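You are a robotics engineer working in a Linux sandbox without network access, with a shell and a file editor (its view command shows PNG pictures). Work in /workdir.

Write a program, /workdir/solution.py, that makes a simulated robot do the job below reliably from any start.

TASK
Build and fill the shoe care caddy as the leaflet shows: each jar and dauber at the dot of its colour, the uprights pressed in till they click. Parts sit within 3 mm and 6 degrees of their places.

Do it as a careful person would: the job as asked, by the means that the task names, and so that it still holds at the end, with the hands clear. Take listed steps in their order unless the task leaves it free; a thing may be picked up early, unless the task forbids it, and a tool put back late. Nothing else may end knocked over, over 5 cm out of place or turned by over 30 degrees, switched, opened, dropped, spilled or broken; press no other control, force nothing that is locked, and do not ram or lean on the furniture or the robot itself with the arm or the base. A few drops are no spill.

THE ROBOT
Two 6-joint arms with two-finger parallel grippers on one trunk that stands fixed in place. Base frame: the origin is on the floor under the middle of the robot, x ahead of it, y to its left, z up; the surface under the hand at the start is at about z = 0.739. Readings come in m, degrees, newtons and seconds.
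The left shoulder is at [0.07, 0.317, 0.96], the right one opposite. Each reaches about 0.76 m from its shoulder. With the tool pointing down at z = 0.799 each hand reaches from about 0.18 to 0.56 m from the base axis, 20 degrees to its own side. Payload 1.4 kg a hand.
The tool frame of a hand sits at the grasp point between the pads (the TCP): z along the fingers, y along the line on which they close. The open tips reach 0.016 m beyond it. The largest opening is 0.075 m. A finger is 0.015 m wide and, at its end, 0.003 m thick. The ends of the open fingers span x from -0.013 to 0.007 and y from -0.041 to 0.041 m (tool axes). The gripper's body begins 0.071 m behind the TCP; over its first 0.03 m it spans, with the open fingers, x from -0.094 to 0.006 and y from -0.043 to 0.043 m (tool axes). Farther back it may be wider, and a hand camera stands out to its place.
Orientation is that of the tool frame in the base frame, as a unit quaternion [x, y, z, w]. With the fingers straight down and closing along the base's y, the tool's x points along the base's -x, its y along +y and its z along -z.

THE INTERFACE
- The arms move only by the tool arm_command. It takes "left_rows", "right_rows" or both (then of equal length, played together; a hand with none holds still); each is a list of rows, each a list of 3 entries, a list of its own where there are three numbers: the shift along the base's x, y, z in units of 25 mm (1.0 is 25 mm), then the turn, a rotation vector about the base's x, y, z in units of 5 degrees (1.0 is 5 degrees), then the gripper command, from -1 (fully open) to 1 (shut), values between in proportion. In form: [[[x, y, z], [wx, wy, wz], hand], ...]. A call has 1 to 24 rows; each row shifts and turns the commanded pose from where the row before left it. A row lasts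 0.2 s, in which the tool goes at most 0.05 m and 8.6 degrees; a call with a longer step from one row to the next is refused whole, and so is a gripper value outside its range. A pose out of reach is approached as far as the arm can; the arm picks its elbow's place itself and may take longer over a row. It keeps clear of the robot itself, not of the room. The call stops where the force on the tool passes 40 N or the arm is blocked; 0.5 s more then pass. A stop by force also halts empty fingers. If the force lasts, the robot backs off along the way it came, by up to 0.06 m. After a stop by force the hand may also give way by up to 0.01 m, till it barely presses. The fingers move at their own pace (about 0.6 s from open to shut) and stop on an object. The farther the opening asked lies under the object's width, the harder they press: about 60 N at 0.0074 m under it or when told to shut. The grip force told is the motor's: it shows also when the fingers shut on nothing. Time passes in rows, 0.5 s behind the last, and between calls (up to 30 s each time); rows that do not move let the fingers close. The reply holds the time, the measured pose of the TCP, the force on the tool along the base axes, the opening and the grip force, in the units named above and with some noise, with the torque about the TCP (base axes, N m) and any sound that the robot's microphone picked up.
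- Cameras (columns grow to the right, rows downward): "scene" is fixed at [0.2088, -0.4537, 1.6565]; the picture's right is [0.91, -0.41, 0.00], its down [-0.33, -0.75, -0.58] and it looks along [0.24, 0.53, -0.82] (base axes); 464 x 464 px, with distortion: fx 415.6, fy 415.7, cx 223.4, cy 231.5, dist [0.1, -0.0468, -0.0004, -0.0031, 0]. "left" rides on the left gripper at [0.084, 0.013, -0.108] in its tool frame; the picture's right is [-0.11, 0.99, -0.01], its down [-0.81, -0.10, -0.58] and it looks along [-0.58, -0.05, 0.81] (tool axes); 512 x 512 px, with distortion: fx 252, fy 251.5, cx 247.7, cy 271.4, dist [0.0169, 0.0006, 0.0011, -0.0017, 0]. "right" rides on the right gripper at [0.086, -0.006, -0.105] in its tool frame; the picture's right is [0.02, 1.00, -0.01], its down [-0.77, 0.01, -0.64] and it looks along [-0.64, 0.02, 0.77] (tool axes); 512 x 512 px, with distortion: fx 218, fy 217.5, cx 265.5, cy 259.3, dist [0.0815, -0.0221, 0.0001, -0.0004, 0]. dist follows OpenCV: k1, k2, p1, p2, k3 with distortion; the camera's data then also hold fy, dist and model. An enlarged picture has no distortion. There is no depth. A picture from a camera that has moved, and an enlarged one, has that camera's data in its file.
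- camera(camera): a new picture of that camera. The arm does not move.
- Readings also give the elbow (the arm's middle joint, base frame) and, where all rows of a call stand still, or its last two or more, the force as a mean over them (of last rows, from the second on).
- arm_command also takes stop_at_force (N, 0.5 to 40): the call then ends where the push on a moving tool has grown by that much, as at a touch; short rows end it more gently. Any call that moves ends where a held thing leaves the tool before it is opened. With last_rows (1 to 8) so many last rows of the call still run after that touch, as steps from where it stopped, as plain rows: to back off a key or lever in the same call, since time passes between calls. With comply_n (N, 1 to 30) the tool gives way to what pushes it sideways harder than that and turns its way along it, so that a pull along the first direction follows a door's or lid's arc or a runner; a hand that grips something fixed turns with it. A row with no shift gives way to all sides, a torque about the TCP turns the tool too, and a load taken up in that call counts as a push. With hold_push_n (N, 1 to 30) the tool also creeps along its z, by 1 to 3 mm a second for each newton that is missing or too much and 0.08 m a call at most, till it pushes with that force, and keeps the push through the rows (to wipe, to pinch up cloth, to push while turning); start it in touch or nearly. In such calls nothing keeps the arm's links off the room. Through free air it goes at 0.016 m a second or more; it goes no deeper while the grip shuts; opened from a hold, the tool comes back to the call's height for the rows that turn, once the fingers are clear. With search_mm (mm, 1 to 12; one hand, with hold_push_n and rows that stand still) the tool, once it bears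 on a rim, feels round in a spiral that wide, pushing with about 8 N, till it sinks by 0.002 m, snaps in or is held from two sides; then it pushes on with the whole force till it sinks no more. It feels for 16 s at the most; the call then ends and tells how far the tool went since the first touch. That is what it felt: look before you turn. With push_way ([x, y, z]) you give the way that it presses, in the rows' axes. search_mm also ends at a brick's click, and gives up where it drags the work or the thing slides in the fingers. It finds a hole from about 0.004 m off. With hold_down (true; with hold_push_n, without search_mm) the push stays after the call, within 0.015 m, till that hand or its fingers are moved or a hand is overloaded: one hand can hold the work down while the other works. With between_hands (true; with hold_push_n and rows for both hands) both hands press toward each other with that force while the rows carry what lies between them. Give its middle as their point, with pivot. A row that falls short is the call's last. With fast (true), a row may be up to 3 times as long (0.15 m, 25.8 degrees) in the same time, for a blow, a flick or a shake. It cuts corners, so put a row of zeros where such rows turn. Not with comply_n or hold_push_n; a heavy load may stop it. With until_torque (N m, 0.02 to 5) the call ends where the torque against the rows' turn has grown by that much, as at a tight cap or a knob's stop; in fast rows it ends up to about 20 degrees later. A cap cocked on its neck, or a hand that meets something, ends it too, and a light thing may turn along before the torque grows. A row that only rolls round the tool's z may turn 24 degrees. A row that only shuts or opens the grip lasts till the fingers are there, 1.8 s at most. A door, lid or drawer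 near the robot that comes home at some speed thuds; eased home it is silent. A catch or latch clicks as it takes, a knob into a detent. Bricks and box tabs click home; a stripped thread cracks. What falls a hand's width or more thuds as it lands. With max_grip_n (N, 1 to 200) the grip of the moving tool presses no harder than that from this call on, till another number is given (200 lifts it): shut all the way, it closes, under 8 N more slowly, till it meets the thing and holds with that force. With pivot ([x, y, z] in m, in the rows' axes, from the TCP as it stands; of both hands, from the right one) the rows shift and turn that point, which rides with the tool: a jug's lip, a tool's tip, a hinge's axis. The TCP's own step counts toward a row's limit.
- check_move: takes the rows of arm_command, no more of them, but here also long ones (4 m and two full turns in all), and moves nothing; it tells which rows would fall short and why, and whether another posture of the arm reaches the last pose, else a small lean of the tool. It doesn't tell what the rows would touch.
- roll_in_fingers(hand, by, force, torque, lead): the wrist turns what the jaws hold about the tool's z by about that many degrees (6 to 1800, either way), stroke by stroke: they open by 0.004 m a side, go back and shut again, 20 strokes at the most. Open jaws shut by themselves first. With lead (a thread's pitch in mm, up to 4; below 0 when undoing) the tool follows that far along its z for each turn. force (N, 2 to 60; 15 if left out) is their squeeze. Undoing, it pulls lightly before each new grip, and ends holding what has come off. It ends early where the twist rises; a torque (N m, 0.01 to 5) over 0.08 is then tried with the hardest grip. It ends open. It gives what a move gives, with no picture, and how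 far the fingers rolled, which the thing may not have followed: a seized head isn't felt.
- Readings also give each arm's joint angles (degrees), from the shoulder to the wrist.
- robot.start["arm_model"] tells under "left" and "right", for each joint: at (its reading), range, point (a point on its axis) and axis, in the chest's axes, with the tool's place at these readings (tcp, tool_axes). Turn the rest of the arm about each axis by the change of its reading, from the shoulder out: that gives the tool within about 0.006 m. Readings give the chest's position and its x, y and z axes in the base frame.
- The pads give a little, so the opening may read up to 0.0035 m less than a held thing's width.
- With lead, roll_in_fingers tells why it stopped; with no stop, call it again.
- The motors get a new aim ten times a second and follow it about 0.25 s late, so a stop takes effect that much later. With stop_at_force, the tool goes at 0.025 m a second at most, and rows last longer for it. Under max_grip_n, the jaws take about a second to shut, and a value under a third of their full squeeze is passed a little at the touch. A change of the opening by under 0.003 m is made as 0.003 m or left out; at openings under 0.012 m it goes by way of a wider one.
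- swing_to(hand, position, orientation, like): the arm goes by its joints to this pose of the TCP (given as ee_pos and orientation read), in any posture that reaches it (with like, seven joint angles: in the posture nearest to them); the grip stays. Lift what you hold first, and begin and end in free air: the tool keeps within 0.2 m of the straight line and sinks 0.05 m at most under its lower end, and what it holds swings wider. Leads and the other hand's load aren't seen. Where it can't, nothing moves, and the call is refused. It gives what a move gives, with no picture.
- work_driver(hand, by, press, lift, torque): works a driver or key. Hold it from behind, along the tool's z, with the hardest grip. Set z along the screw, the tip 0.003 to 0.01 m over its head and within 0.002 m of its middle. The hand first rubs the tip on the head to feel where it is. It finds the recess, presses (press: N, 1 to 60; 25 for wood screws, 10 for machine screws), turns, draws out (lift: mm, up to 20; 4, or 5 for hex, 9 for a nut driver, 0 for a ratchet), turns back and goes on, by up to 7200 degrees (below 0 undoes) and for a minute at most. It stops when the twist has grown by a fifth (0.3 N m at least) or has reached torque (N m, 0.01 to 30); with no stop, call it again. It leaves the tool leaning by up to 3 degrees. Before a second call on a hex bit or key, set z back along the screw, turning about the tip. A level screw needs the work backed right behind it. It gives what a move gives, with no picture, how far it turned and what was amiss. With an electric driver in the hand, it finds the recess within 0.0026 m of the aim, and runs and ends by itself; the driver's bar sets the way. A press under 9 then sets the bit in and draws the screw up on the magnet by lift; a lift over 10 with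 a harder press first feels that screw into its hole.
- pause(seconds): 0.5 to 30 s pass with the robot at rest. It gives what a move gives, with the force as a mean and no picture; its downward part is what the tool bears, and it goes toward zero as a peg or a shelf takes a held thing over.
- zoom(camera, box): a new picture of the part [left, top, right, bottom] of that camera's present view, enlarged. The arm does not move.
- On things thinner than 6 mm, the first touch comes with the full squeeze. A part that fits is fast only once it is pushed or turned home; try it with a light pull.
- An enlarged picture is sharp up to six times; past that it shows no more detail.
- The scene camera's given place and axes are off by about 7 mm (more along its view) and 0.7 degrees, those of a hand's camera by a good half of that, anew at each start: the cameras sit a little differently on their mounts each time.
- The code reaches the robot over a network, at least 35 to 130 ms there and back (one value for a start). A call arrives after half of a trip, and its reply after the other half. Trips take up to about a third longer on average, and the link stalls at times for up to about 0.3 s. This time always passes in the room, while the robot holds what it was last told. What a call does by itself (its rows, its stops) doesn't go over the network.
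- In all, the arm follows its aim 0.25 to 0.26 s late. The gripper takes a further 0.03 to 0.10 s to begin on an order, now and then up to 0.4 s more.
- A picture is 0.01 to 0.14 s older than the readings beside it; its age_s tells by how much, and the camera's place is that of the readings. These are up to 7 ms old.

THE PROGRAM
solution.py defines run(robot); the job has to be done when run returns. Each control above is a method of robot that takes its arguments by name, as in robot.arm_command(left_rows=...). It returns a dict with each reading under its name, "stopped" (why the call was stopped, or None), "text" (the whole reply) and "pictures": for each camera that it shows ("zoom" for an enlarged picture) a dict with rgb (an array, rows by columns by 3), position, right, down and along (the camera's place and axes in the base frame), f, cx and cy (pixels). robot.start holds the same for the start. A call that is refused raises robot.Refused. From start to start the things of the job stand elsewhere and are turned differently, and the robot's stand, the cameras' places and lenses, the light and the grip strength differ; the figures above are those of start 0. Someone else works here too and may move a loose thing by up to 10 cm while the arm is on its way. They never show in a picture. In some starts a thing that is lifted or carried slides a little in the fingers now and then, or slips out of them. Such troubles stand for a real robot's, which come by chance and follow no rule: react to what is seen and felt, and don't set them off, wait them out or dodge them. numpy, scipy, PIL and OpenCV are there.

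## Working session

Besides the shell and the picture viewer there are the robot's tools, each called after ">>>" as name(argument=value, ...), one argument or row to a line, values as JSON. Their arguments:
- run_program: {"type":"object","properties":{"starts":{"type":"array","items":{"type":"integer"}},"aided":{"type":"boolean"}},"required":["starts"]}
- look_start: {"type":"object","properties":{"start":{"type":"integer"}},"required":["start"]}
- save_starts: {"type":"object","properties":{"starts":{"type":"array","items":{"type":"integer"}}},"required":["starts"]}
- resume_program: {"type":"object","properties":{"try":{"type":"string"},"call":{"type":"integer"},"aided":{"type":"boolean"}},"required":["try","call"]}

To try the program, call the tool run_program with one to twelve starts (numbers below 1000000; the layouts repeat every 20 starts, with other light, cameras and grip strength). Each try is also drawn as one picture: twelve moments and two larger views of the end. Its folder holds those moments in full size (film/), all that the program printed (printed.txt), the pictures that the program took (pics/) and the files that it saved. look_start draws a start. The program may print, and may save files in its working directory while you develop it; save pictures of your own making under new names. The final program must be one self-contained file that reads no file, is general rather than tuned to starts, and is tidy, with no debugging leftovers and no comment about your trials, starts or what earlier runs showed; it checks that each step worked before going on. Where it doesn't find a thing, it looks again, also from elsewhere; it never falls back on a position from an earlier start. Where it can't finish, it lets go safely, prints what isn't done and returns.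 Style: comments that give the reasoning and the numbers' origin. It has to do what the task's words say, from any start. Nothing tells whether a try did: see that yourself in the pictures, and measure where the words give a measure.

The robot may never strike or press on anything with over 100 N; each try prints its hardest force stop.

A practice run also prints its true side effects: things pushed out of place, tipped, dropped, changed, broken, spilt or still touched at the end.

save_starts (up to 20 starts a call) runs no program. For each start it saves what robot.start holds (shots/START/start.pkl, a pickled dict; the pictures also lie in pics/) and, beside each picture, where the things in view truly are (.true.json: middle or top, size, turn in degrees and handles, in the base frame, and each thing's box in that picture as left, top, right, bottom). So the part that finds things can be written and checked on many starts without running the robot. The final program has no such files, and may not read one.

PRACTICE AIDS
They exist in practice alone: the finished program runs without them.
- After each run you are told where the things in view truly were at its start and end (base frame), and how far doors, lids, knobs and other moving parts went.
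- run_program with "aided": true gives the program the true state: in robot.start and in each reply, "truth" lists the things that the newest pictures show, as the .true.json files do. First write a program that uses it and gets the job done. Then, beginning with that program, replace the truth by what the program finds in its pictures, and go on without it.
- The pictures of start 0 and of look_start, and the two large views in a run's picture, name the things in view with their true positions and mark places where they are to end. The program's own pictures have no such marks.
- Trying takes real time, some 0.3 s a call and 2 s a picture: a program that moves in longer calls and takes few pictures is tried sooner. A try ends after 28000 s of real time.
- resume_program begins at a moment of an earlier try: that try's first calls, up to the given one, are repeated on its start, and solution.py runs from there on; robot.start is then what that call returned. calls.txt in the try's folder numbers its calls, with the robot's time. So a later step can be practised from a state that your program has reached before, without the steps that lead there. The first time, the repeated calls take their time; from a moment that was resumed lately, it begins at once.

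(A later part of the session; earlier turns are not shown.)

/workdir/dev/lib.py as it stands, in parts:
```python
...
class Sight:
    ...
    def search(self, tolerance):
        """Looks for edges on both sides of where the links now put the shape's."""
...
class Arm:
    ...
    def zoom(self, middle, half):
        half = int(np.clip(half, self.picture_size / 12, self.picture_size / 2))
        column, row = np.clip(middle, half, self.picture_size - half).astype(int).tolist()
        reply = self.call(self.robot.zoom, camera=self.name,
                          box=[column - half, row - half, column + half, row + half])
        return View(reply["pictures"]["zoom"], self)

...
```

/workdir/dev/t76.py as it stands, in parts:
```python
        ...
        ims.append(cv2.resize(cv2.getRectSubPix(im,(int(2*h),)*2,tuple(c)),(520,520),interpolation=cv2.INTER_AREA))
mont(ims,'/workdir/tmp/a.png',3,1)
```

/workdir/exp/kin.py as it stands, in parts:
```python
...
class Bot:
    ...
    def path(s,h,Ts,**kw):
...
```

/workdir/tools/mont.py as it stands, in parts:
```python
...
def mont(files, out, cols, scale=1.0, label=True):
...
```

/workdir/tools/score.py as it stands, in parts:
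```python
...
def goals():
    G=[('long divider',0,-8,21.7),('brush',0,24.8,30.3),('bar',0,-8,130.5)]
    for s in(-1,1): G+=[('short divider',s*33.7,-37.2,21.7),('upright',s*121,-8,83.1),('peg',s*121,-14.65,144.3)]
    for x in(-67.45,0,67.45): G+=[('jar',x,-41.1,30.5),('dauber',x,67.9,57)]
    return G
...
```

```bash
cd /workdir && ls runs/045_start95 runs/045_start95/film && cat > tools/rscore.py <<'E'
"""rscore.py file: end errors from the numbers of a run_program reply (mm, degrees).
order: box, long, short x2, brush, bar, black jar, dauber, brown jar, dauber, red jar, dauber, peg x2, upright x2"""
import sys,numpy as np
sys.path.insert(0,'/workdir/tools'); from score import goals
from scipy.optimize import least_squares
N=['long divider','short divider','short divider','brush','bar','jar','dauber','jar','dauber','jar','dauber','peg','peg','upright','upright']
for line in open(sys.argv[1]):
    name,rest=line.split(':'); T=np.array([[float(v) for v in p.split()] for p in rest.split(';')]); b=T[0]
    def errs(v):
        a=np.radians(b[3]+v[3]); s=v[4]
        P=(T[1:,:3]-b[:3]-v[:3]+(0,0,18*s))@np.array([[np.cos(a),-np.sin(a),0],[np.sin(a),np.cos(a),0],[0,0,1]])
        return P,np.array([min((p-np.multiply(g,s) for m,*g in goals() if m==n),key=np.linalg.norm) for p,n in zip(P,N)])
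    # the box's numbers are rounded to 1 mm and 1 degree: let them move within that
    v=least_squares(lambda v:errs(v)[1][[0,1,2,6,8,10,13,14]].ravel(),[0,0,0,0,1],bounds=([-.5]*4+[.8],[.5]*4+[1.2])).x
    P,E=errs(v); e=np.linalg.norm(E,axis=1); raw=np.linalg.norm(errs(np.r_[0,0,0,0,v[4]])[1],axis=1)
    yaw=[0 if n in('jar','dauber') else (t-b[3]+h)%(2*h)-h for n,t in zip(N,T[1:,3]) for h in [180 if n in('peg','short divider') else 90]]
    print(name,'s %.3f worst %s %.1f (raw %.1f) mean %.1f yaw %d'%(v[4],N[e.argmax()],e.max(),raw.max(),e.mean(),max(map(abs,yaw))),
          'jars',''.join('kbr'[i] for i in np.argsort(P[[5,7,9],0])),'daubers',''.join('kbr'[i] for i in np.argsort(P[[6,8,10],0])),'upright dz',E[13:,2].round(1))
E
cat > tmp/r045.txt <<'E'
95:358 -1 749 33;362 -8 753 -147;407 -14 753 33;350 -51 753 33;344 21 762 33;363 -7 864 -147;325 -72 762 0;263 20 789 0;381 -36 762 0;320 57 789 0;439 2 762 0;378 95 789 0;263 -81 877 33;469 54 877 29;260 -75 815 33;465 60 815 33
96:381 -40 753 171;383 -31 757 171;421 -7 757 171;352 4 757 171;378 -66 766 -9;382 -31 870 -9;457 -9 766 0;439 -120 793 0;388 3 766 0;370 -110 793 0;318 14 766 0;301 -99 793 0;507 -43 883 175;259 -5 883 170;506 -51 820 -9;258 -12 820 -9
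97:409 166 753 -129;404 171 756 51;402 214 756 -129;360 163 756 -129;429 151 765 51;403 171 864 51;420 242 765 0;503 175 791 0;378 192 765 0;461 124 791 0;337 140 765 0;419 72 791 0;472 268 876 -126;324 83 876 -130;478 263 817 51;328 79 816 51
98:331 33 749 7;332 25 753 7;301 -8 753 7;370 0 753 7;329 58 761 7;332 25 864 -173;268 -18 761 0;254 93 788 0;335 -8 761 0;323 102 788 0;404 -1 761 0;390 110 788 0;211 2 876 6;455 33 876 5;454 40 815 7;210 10 815 7
99:353 167 760 -155;349 175 764 25;369 217 764 -155;305 188 764 -155;364 143 773 25;349 175 877 25;399 237 773 0;446 132 800 0;334 206 773 0;382 102 800 0;270 176 773 0;318 73 800 0;460 234 890 -154;232 128 890 -155;464 227 827 25;235 122 827 24
100:376 208 758 -174;375 217 762 -174;407 252 762 -174;336 244 762 -174;379 182 771 -174;376 216 878 6;443 259 771 0;455 144 799 0;372 253 771 0;384 137 799 0;301 243 771 0;313 129 799 0;501 237 891 -172;247 210 891 -174;503 230 827 -174;248 203 827 -174
101:326 67 759 35;330 59 763 -145;320 17 763 35;374 54 763 35;312 87 771 35;330 60 871 35;294 -6 771 0;233 83 798 0;349 33 771 0;288 121 798 0;405 71 771 0;343 160 798 0;236 -13 883 34;433 122 883 33;429 128 823 35;232 -8 823 -145
102:349 -10 749 43;354 -16 753 -137;349 -62 753 42;400 -15 753 43;331 7 762 -137;354 -16 865 -137;325 -87 762 0;250 -6 789 0;377 -42 762 0;301 41 789 0;429 6 762 0;352 87 789 0;268 -105 878 43;450 62 878 41;445 68 816 43;263 -100 816 43
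105:372 4 755 29;376 -3 759 -151;361 -43 759 29;417 -11 759 29;361 25 767 29;376 -3 863 -151;335 -62 767 0;285 29 793 0;392 -31 767 0;341 60 793 0;447 1 767 0;397 91 793 0;278 -63 876 29;481 47 875 29;275 -59 818 29;477 53 818 30
109:358 -33 753 31;363 -40 757 31;407 -48 757 31;348 -83 757 31;346 -11 765 31;362 -40 868 -149;320 -104 765 0;263 -9 792 0;380 -69 765 0;322 27 792 0;438 -34 765 0;381 62 792 0;471 18 881 30;259 -109 881 31;256 -103 819 31;468 24 819 31
E
python tools/rscore.py tmp/r045.txt; ls runs/045_start95/pics | tail -4; ls runs/045_start95/pics | wc -l; grep -v "arm_command$\|zoom$" runs/045_start97/calls.txt | head; cat tools/mont.py
```

```text
runs/045_start95:
calls.txt
film
film.png
pics
printed.txt
solution.py

runs/045_start95/film:
00_0s.png
01_40s.png
02_90s.png
03_128s.png
04_230s.png
05_327s.png
06_548s.png
07_755s.png
08_958s.png
09_1124s.png
10_1387s.png
11_1554s.png
95 s 1.015 worst jar 1.9 (raw 2.2) mean 0.7 yaw 4 jars kbr daubers kbr upright dz [-0.3 -0.3]
96 s 1.037 worst brush 1.5 (raw 1.9) mean 0.8 yaw 4 jars kbr daubers kbr upright dz [-0.3 -0.3]
97 s 0.982 worst peg 1.7 (raw 1.4) mean 0.7 yaw 3 jars kbr daubers kbr upright dz [ 0.5 -0.5]
98 s 1.015 worst peg 1.8 (raw 1.8) mean 0.9 yaw 2 jars kbr daubers kbr upright dz [0.1 0.1]
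99 s 1.041 worst jar 2.0 (raw 1.7) mean 0.9 yaw 1 jars kbr daubers kbr upright dz [-0.4 -0.4]
100 s 1.060 worst peg 1.4 (raw 1.8) mean 0.7 yaw 2 jars kbr daubers kbr upright dz [0.1 0.1]
101 s 0.988 worst jar 1.4 (raw 2.1) mean 0.9 yaw 2 jars kbr daubers kbr upright dz [-0.5 -0.5]
102 s 1.025 worst jar 1.7 (raw 2.4) mean 0.7 yaw 2 jars kbr daubers kbr upright dz [0.1 0.1]
105 s 0.953 worst peg 1.5 (raw 1.6) mean 0.7 yaw 1 jars kbr daubers kbr upright dz [0.4 0.4]
109 s 1.020 worst brush 1.1 (raw 1.3) mean 0.7 yaw 1 jars kbr daubers kbr upright dz [-0.1 -0.1]
997_zoom.json
997_zoom.png
998_zoom.json
998_zoom.png
908
import sys, cv2, numpy as np
def mont(files, out, cols, scale=1.0, label=True):
    ims=[]
    for f in files:
        im=cv2.imread(f) if isinstance(f,str) else f
        if scale!=1: im=cv2.resize(im,None,fx=scale,fy=scale,interpolation=cv2.INTER_CUBIC if scale>1 else cv2.INTER_AREA)
        if label and isinstance(f,str): cv2.putText(im,'/'.join(f.split('/')[-3::2]),(3,12),0,0.4,(0,255,255),1)
        ims.append(im)
    h=max(i.shape[0] for i in ims); w=max(i.shape[1] for i in ims)
    rows=(len(ims)+cols-1)//cols
    M=np.zeros((rows*h,cols*w,3),np.uint8)
    for k,im in enumerate(ims):
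        r,c=divmod(k,cols); M[r*h:r*h+im.shape[0],c*w:c*w+im.shape[1]]=im
    cv2.imwrite(out,M)
if __name__=='__main__':
    mont(sys.argv[4:],sys.argv[1],int(sys.argv[2]),float(sys.argv[3]))
```

View /workdir/runs/045_start97/film.png

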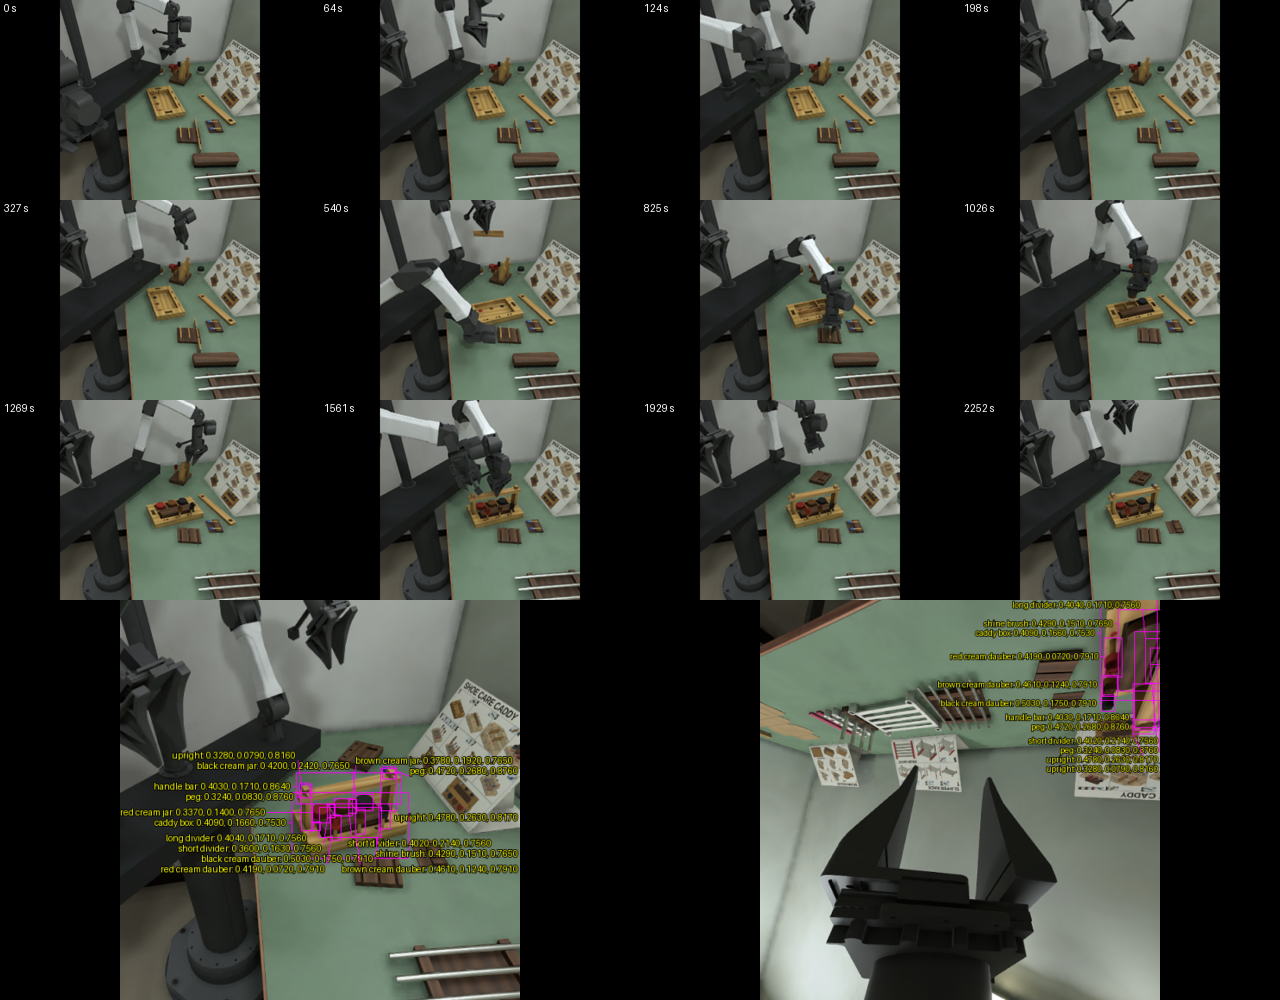

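```bash
cd /workdir && cat > tools/ends.py <<'E'
"""ends.py RUN: for each start an early picture of the empty box and the last close look"""
import sys,glob,cv2,re
sys.path.insert(0,'/workdir/tools'); from mont import mont
ims=[]
D=sorted(glob.glob('/workdir/runs/'+sys.argv[1]+'*'),key=lambda d:int(d.split('start')[1]))
for part in (D[:5],D[5:10]):
  for k in (int(sys.argv[2]),int(sys.argv[3])):
    for d in part:
        F=sorted(glob.glob(d+'/pics/*zoom.png'),key=lambda f:int(re.search(r'(\d+)_zoom',f)[1]))
        im=cv2.resize(cv2.imread(F[k]),(330,330),interpolation=cv2.INTER_AREA); cv2.putText(im,d.split('start')[1],(3,16),0,.6,(0,255,255),2); ims.append(im)
mont(ims,'/workdir/tmp/a.png',5)
E
python tools/ends.py 045 1 -1; cat runs/045_start97/printed.txt; cat tools/P; cat runs/045_start97/pics/997_zoom.json 2>/dev/null | head -c 600; sed -n 1250,1260p runs/045_start97/calls.txt; ls runs/045_start97/pics | sort -n | tail -3
```

```text
Trouble: the box is not where it was.
Trouble: something holds the left hand back.
Trouble: the peg is not where it was.
Trouble: something holds the left hand back.
Trouble: something holds the left hand back.
The caddy is built and filled.
#!/usr/bin/env python3
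"""P run scale cols n...: montage of the pictures (or wN / rN overlays, or fN film frames) of these calls"""
import sys,glob,cv2
sys.path.insert(0,'/workdir/tools'); from mont import mont
d=glob.glob('/workdir/runs/'+sys.argv[1])[0]; calls=[l.split() for l in open(d+'/calls.txt')]
pics=[int(c[0]) for c in calls if c[0].isdigit() and c[-1] in('zoom','camera')]
ims=[]
for a in sys.argv[4:]:
    if a[0] in 'wr': f=min(glob.glob(d+'/%s[0-9]*.jpg'%a[0]),key=lambda f:abs(int(f[-8:-4])-int(a[1:])))
    elif a[0]=='f': f=sorted(glob.glob(d+'/film/*'))[int(a[1:])]
    else: f=min(glob.glob(d+'/pics/*.png'),key=lambda f:abs(int(f.split('/')[-1].split('_')[0])-int(a)))
    ims.append(cv2.putText(cv2.imread(f),f.split('/')[-1][:5],(4,24),0,.8,(0,255,255),2))
mont(ims,'/workdir/tmp/a.png',int(sys.argv[3]),float(sys.argv[2]))
1250 1908.8 s zoom
1251 1908.9 s zoom
1252 1912.8 s arm_command
1253 1912.9 s zoom
1254 1913.0 s zoom
1255 1919.1 s arm_command
1256 1922.5 s arm_command
1257 1922.6 s zoom
1258 1922.7 s zoom
1259 1928.7 s arm_command
1260 1931.1 s arm_command
1552_zoom.png
1553_zoom.json
1553_zoom.png
```

View /workdir/tmp/a.png

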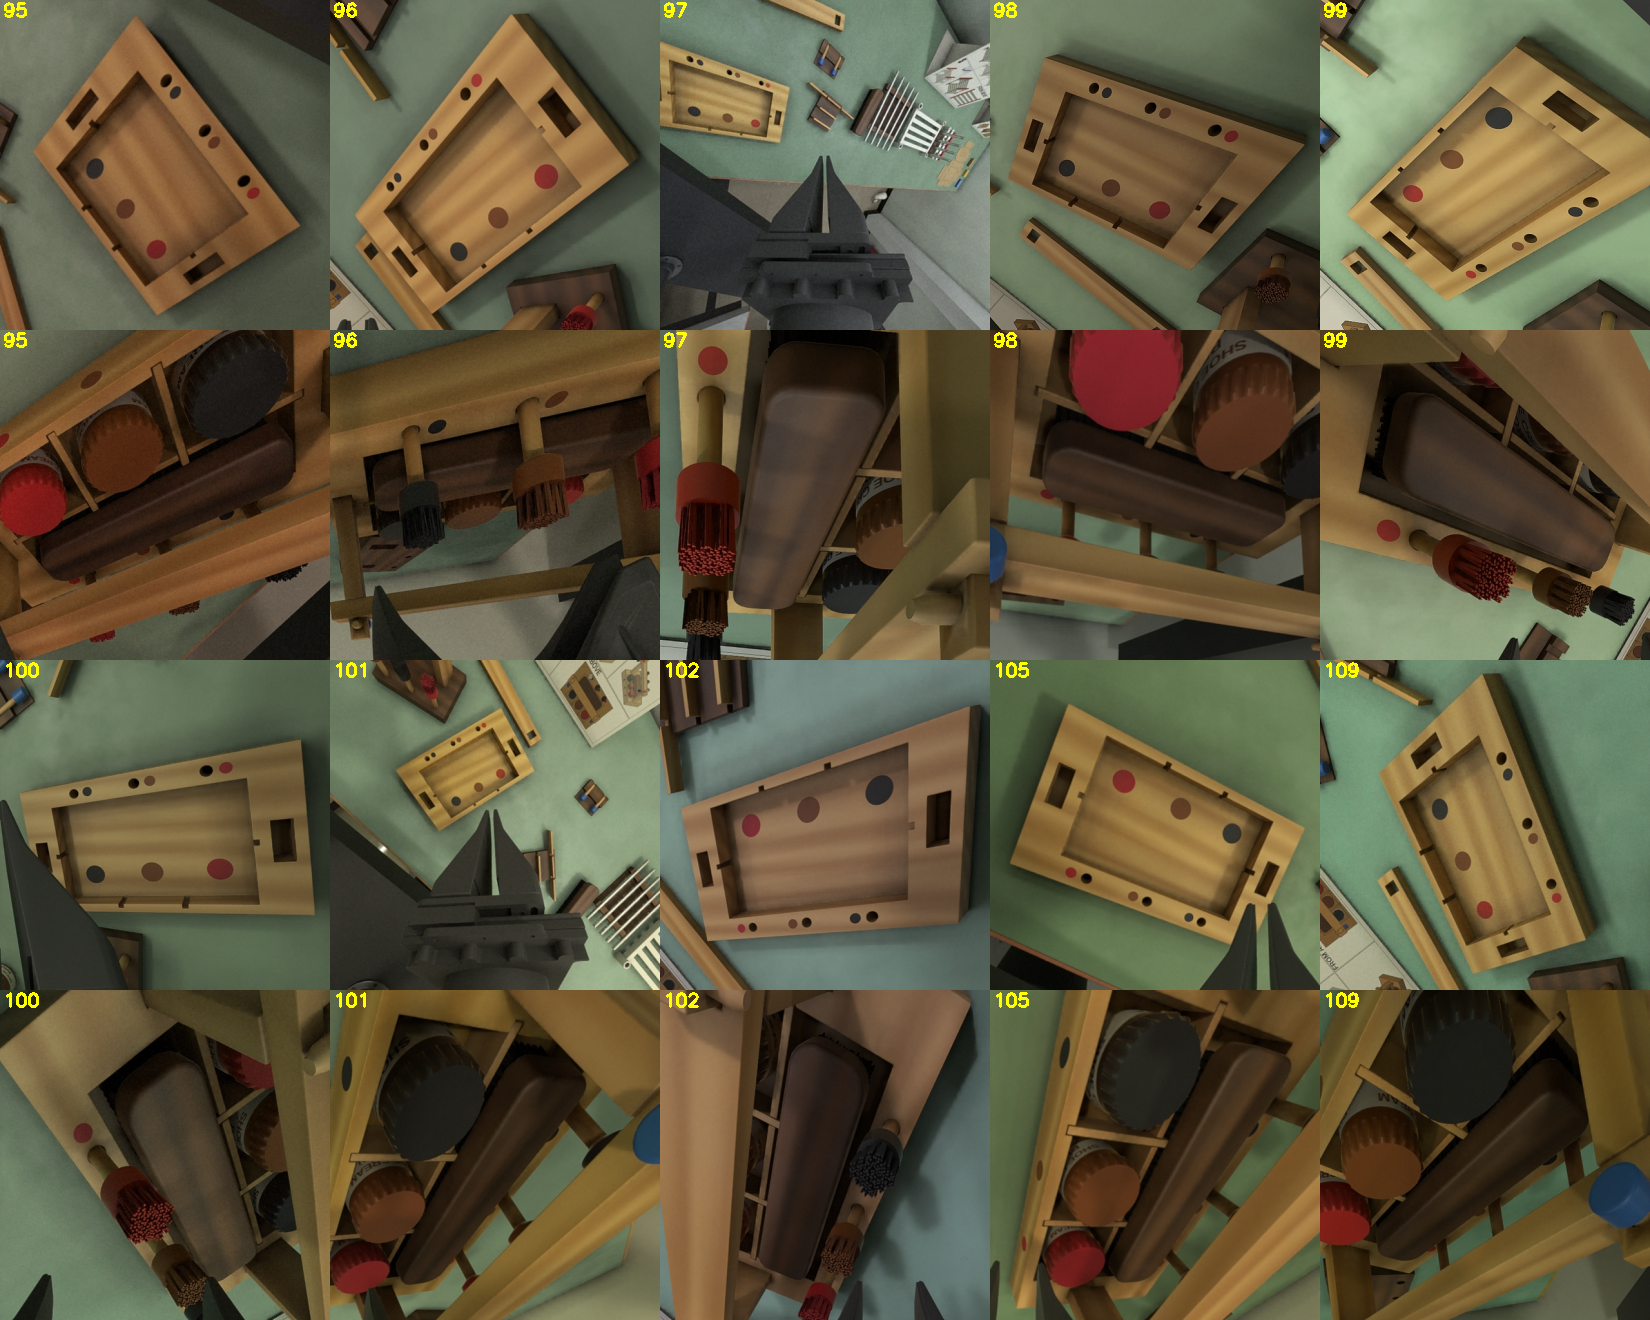

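```bash
cd /workdir && python - <<'E'
import itertools
C=[l.split() for l in open('runs/045_start97/calls.txt')]
s=''.join('z' if c[-1]=='zoom' else '.' for c in C)
for i in range(1000,1489,100): print(i+1,C[i][1],s[i:i+100])
import glob,re
P=sorted(int(re.search(r'(\d+)_zoom',f)[1]) for f in glob.glob('runs/045_start97/pics/*zoom.png'))
Zs=[int(c[0]) for c in C if c[-1]=='zoom']
print(len(P),len(Zs)); print([(z,p) for z,p in zip(Zs,P) if z>1000][::1])
E
```

```text
1001 1492.0 .zz.zz.zz......zz..z...............zz.zz.zz.zz.zz.zz.zz.zz.zz.zz.zz...zz.....z.................zz..z
1101 1614.9 z..zz..zz...zz.zz..zz.zz...z..zz..zz..zz.zz.zz..zz.zz.zz..zz..zz...z....................zz.zz..zz.zz
1201 1824.7 ..zz.zz..zz.zz.zz.zz.zz.zz...z...................zz.zz..zz..zz..zz..zz..zz..zz..zz.zz..zz..zz...z...
1301 2018.8 ...................zz..zz..zz.zz.zz.zz.zz.zz.zz.zz.zz...zz.....z..................zz..zz.......zz.zz
1401 2135.4 .zz.zz.zz.zz.zz.zz.zz...zz...z.................zz..z..............zz...zz....zz..zz..zz..
577 577
[(1002, 1061), (1003, 1062), (1005, 1064), (1006, 1065), (1008, 1067), (1009, 1068), (1016, 1075), (1017, 1076), (1020, 1079), (1036, 1095), (1037, 1096), (1039, 1098), (1040, 1099), (1042, 1101), (1043, 1102), (1045, 1104), (1046, 1105), (1048, 1107), (1049, 1108), (1051, 1110), (1052, 1111), (1054, 1113), (1055, 1114), (1057, 1116), (1058, 1117), (1060, 1119), (1061, 1120), (1063, 1122), (1064, 1123), (1066, 1125), (1067, 1126), (1071, 1131), (1072, 1132), (1078, 1138), (1096, 1156), (1097, 1157), (1100, 1160), (1101, 1161), (1104, 1164), (1105, 1165), (1108, 1168), (1109, 1169), (1113, 1174), (1114, 1175), (1116, 1177), (1117, 1178), (1120, 1181), (1121, 1182), (1123, 1184), (1124, 1185), (1128, 1189), (1131, 1192), (1132, 1193), (1135, 1196), (1136, 1197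), (1139, 1200), (1140, 1201), (1142, 1203), (1143, 1204), (1145, 1206), (1146, 1207), (1149, 1210), (1150, 1211), (1152, 1213), (1153, 1214), (1155, 1216), (1156, 1217), (1159, 1221), (1160, 1222), (1163, 1225), (1164, 1226), (1168, 1230), (1189, 1251), (1190, 1252), (1192, 1254), (1193, 1255), (1196, 1258), (1197, 1259), (1199, 1261), (1200, 1262), (1203, 1266), (1204, 1267), (1206, 1269), (1207, 1270), (1210, 1273), (1211, 1274), (1213, 1276), (1214, 1277), (1216, 1279), (1217, 1280), (1219, 1282), (1220, 1283), (1222, 1285), (1223, 1286), (1225, 1288), (1226, 1289), (1230, 1293), (1250, 1313), (1251, 1314), (1253, 1316), (1254, 1317), (1257, 1320), (1258, 1321), (1261, 1325), (1262, 1326), (1265, 1329), (1266, 1330), (1269, 1333), (1270, 1334), (1273, 1337), (1274, 1338), (1277, 1341), (1278, 1342), (1281, 1345), (1282, 1346), (1284, 1348), (1285, 1349), (1288, 1352), (1289, 1353), (1292, 1356), (1293, 1357), (1297, 1361), (1320, 1385), (1321, 1386), (1324, 1389), (1325, 1390), (1328, 1393), (1329, 1394), (1331, 1396), (1332, 1397), (1334, 1399), (1335, 1400), (1337, 1402), (1338, 1403), (1340, 1405), (1341, 1406), (1343, 1408), (1344, 1409), (1346, 1411), (1347, 1412), (1349, 1414), (1350, 1415), (1352, 1417), (1353, 1418), (1357, 1422), (1358, 1423), (1364, 1429), (1383, 1448), (1384, 1449), (1387, 1452), (1388, 1453), (1396, 1461), (1397, 1462), (1399, 1464), (1400, 1465), (1402, 1467), (1403, 1468), (1405, 1470), (1406, 1471), (1408, 1474), (1409, 1475), (1411, 1477), (1412, 1478), (1414, 1480), (1415, 1481), (1417, 1483), (1418, 1484), (1420, 1486), (1421, 1487), (1425, 1491), (1426, 1492), (1430, 1496), (1448, 1514), (1449, 1515), (1452, 1518), (1467, 1533), (1468, 1534), (1472, 1538), (1473, 1539), (1478, 1544), (1479, 1545), (1482, 1548), (1483, 1549), (1486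, 1552), (1487, 1553)]
```

```bash
cd /workdir && tools/P 045_start97 0.55 5 1131 1138 1156 1189 1230 1251 1293 1313 1361 1385 1422 1429 1448 1496 1514; python -c "
import cv2; print(cv2.imread('/workdir/tmp/a.png').shape)"
```

```text
(846, 1410, 3)
```

View /workdir/tmp/a.png

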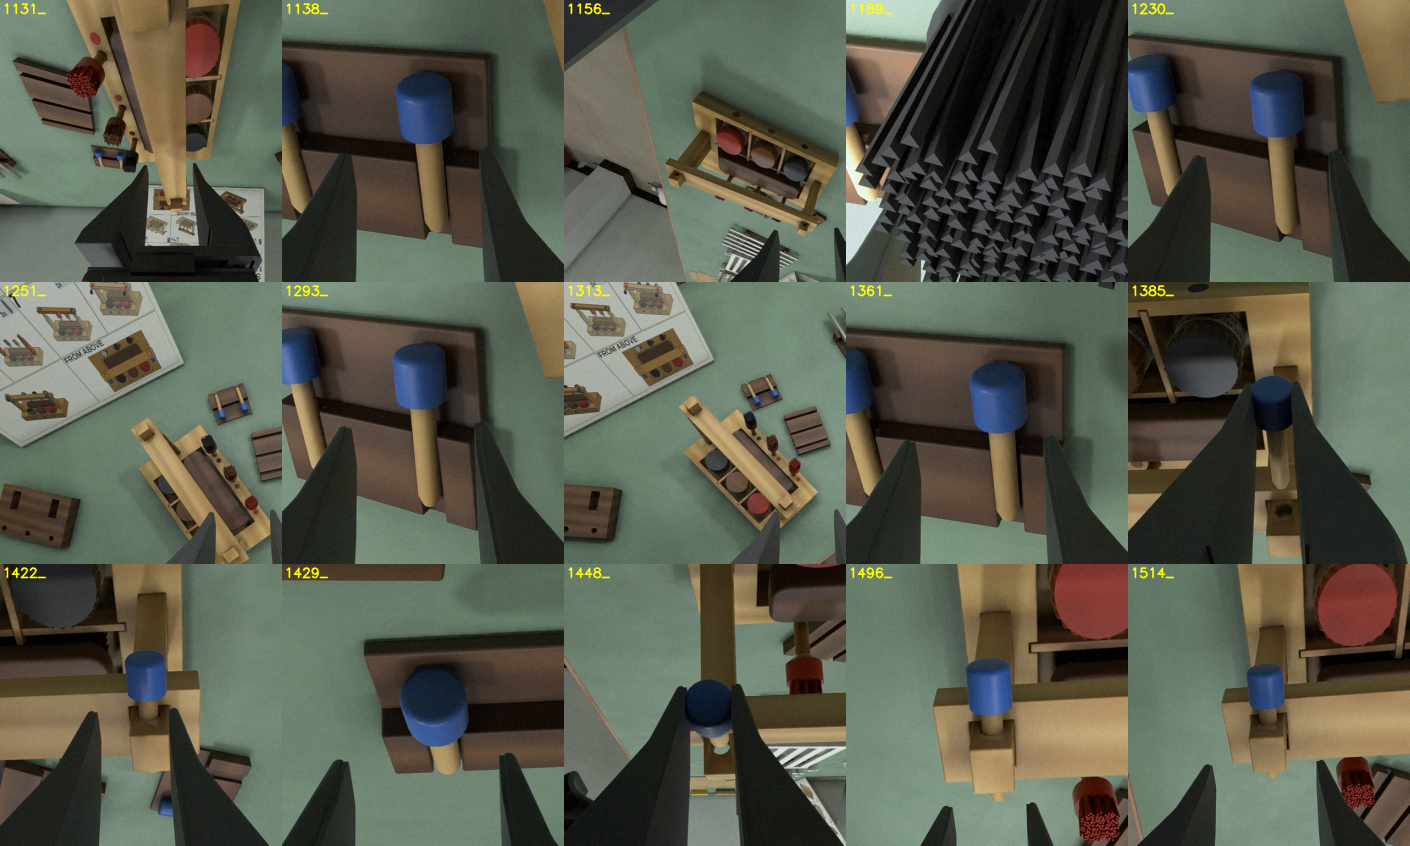

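```bash
cd /workdir && cat runs/045_start97/pics/1138_zoom.json | tr -d ' \n' | head -c 900; echo; ls runs/045_start97/pics | grep -v zoom | head; ls shots | tr '\n' ' '
```

```text
{"position":[0.5006,0.1734,0.8918],"right":[-0.5448,0.7953,-0.2659],"down":[0.5538,0.5792,0.5982],"along":[0.6298,0.1787,-0.756],"f":1108.0,"cx":264.1,"cy":328.2,"age_s":0.034}
000_left.json
000_left.png
000_right.json
000_right.png
000_scene.json
000_scene.png
0 1 10 11 12 13 14 15 16 17 18 19 2 22 23 29 3 37 4 42 43 5 6 7 8 9 
```

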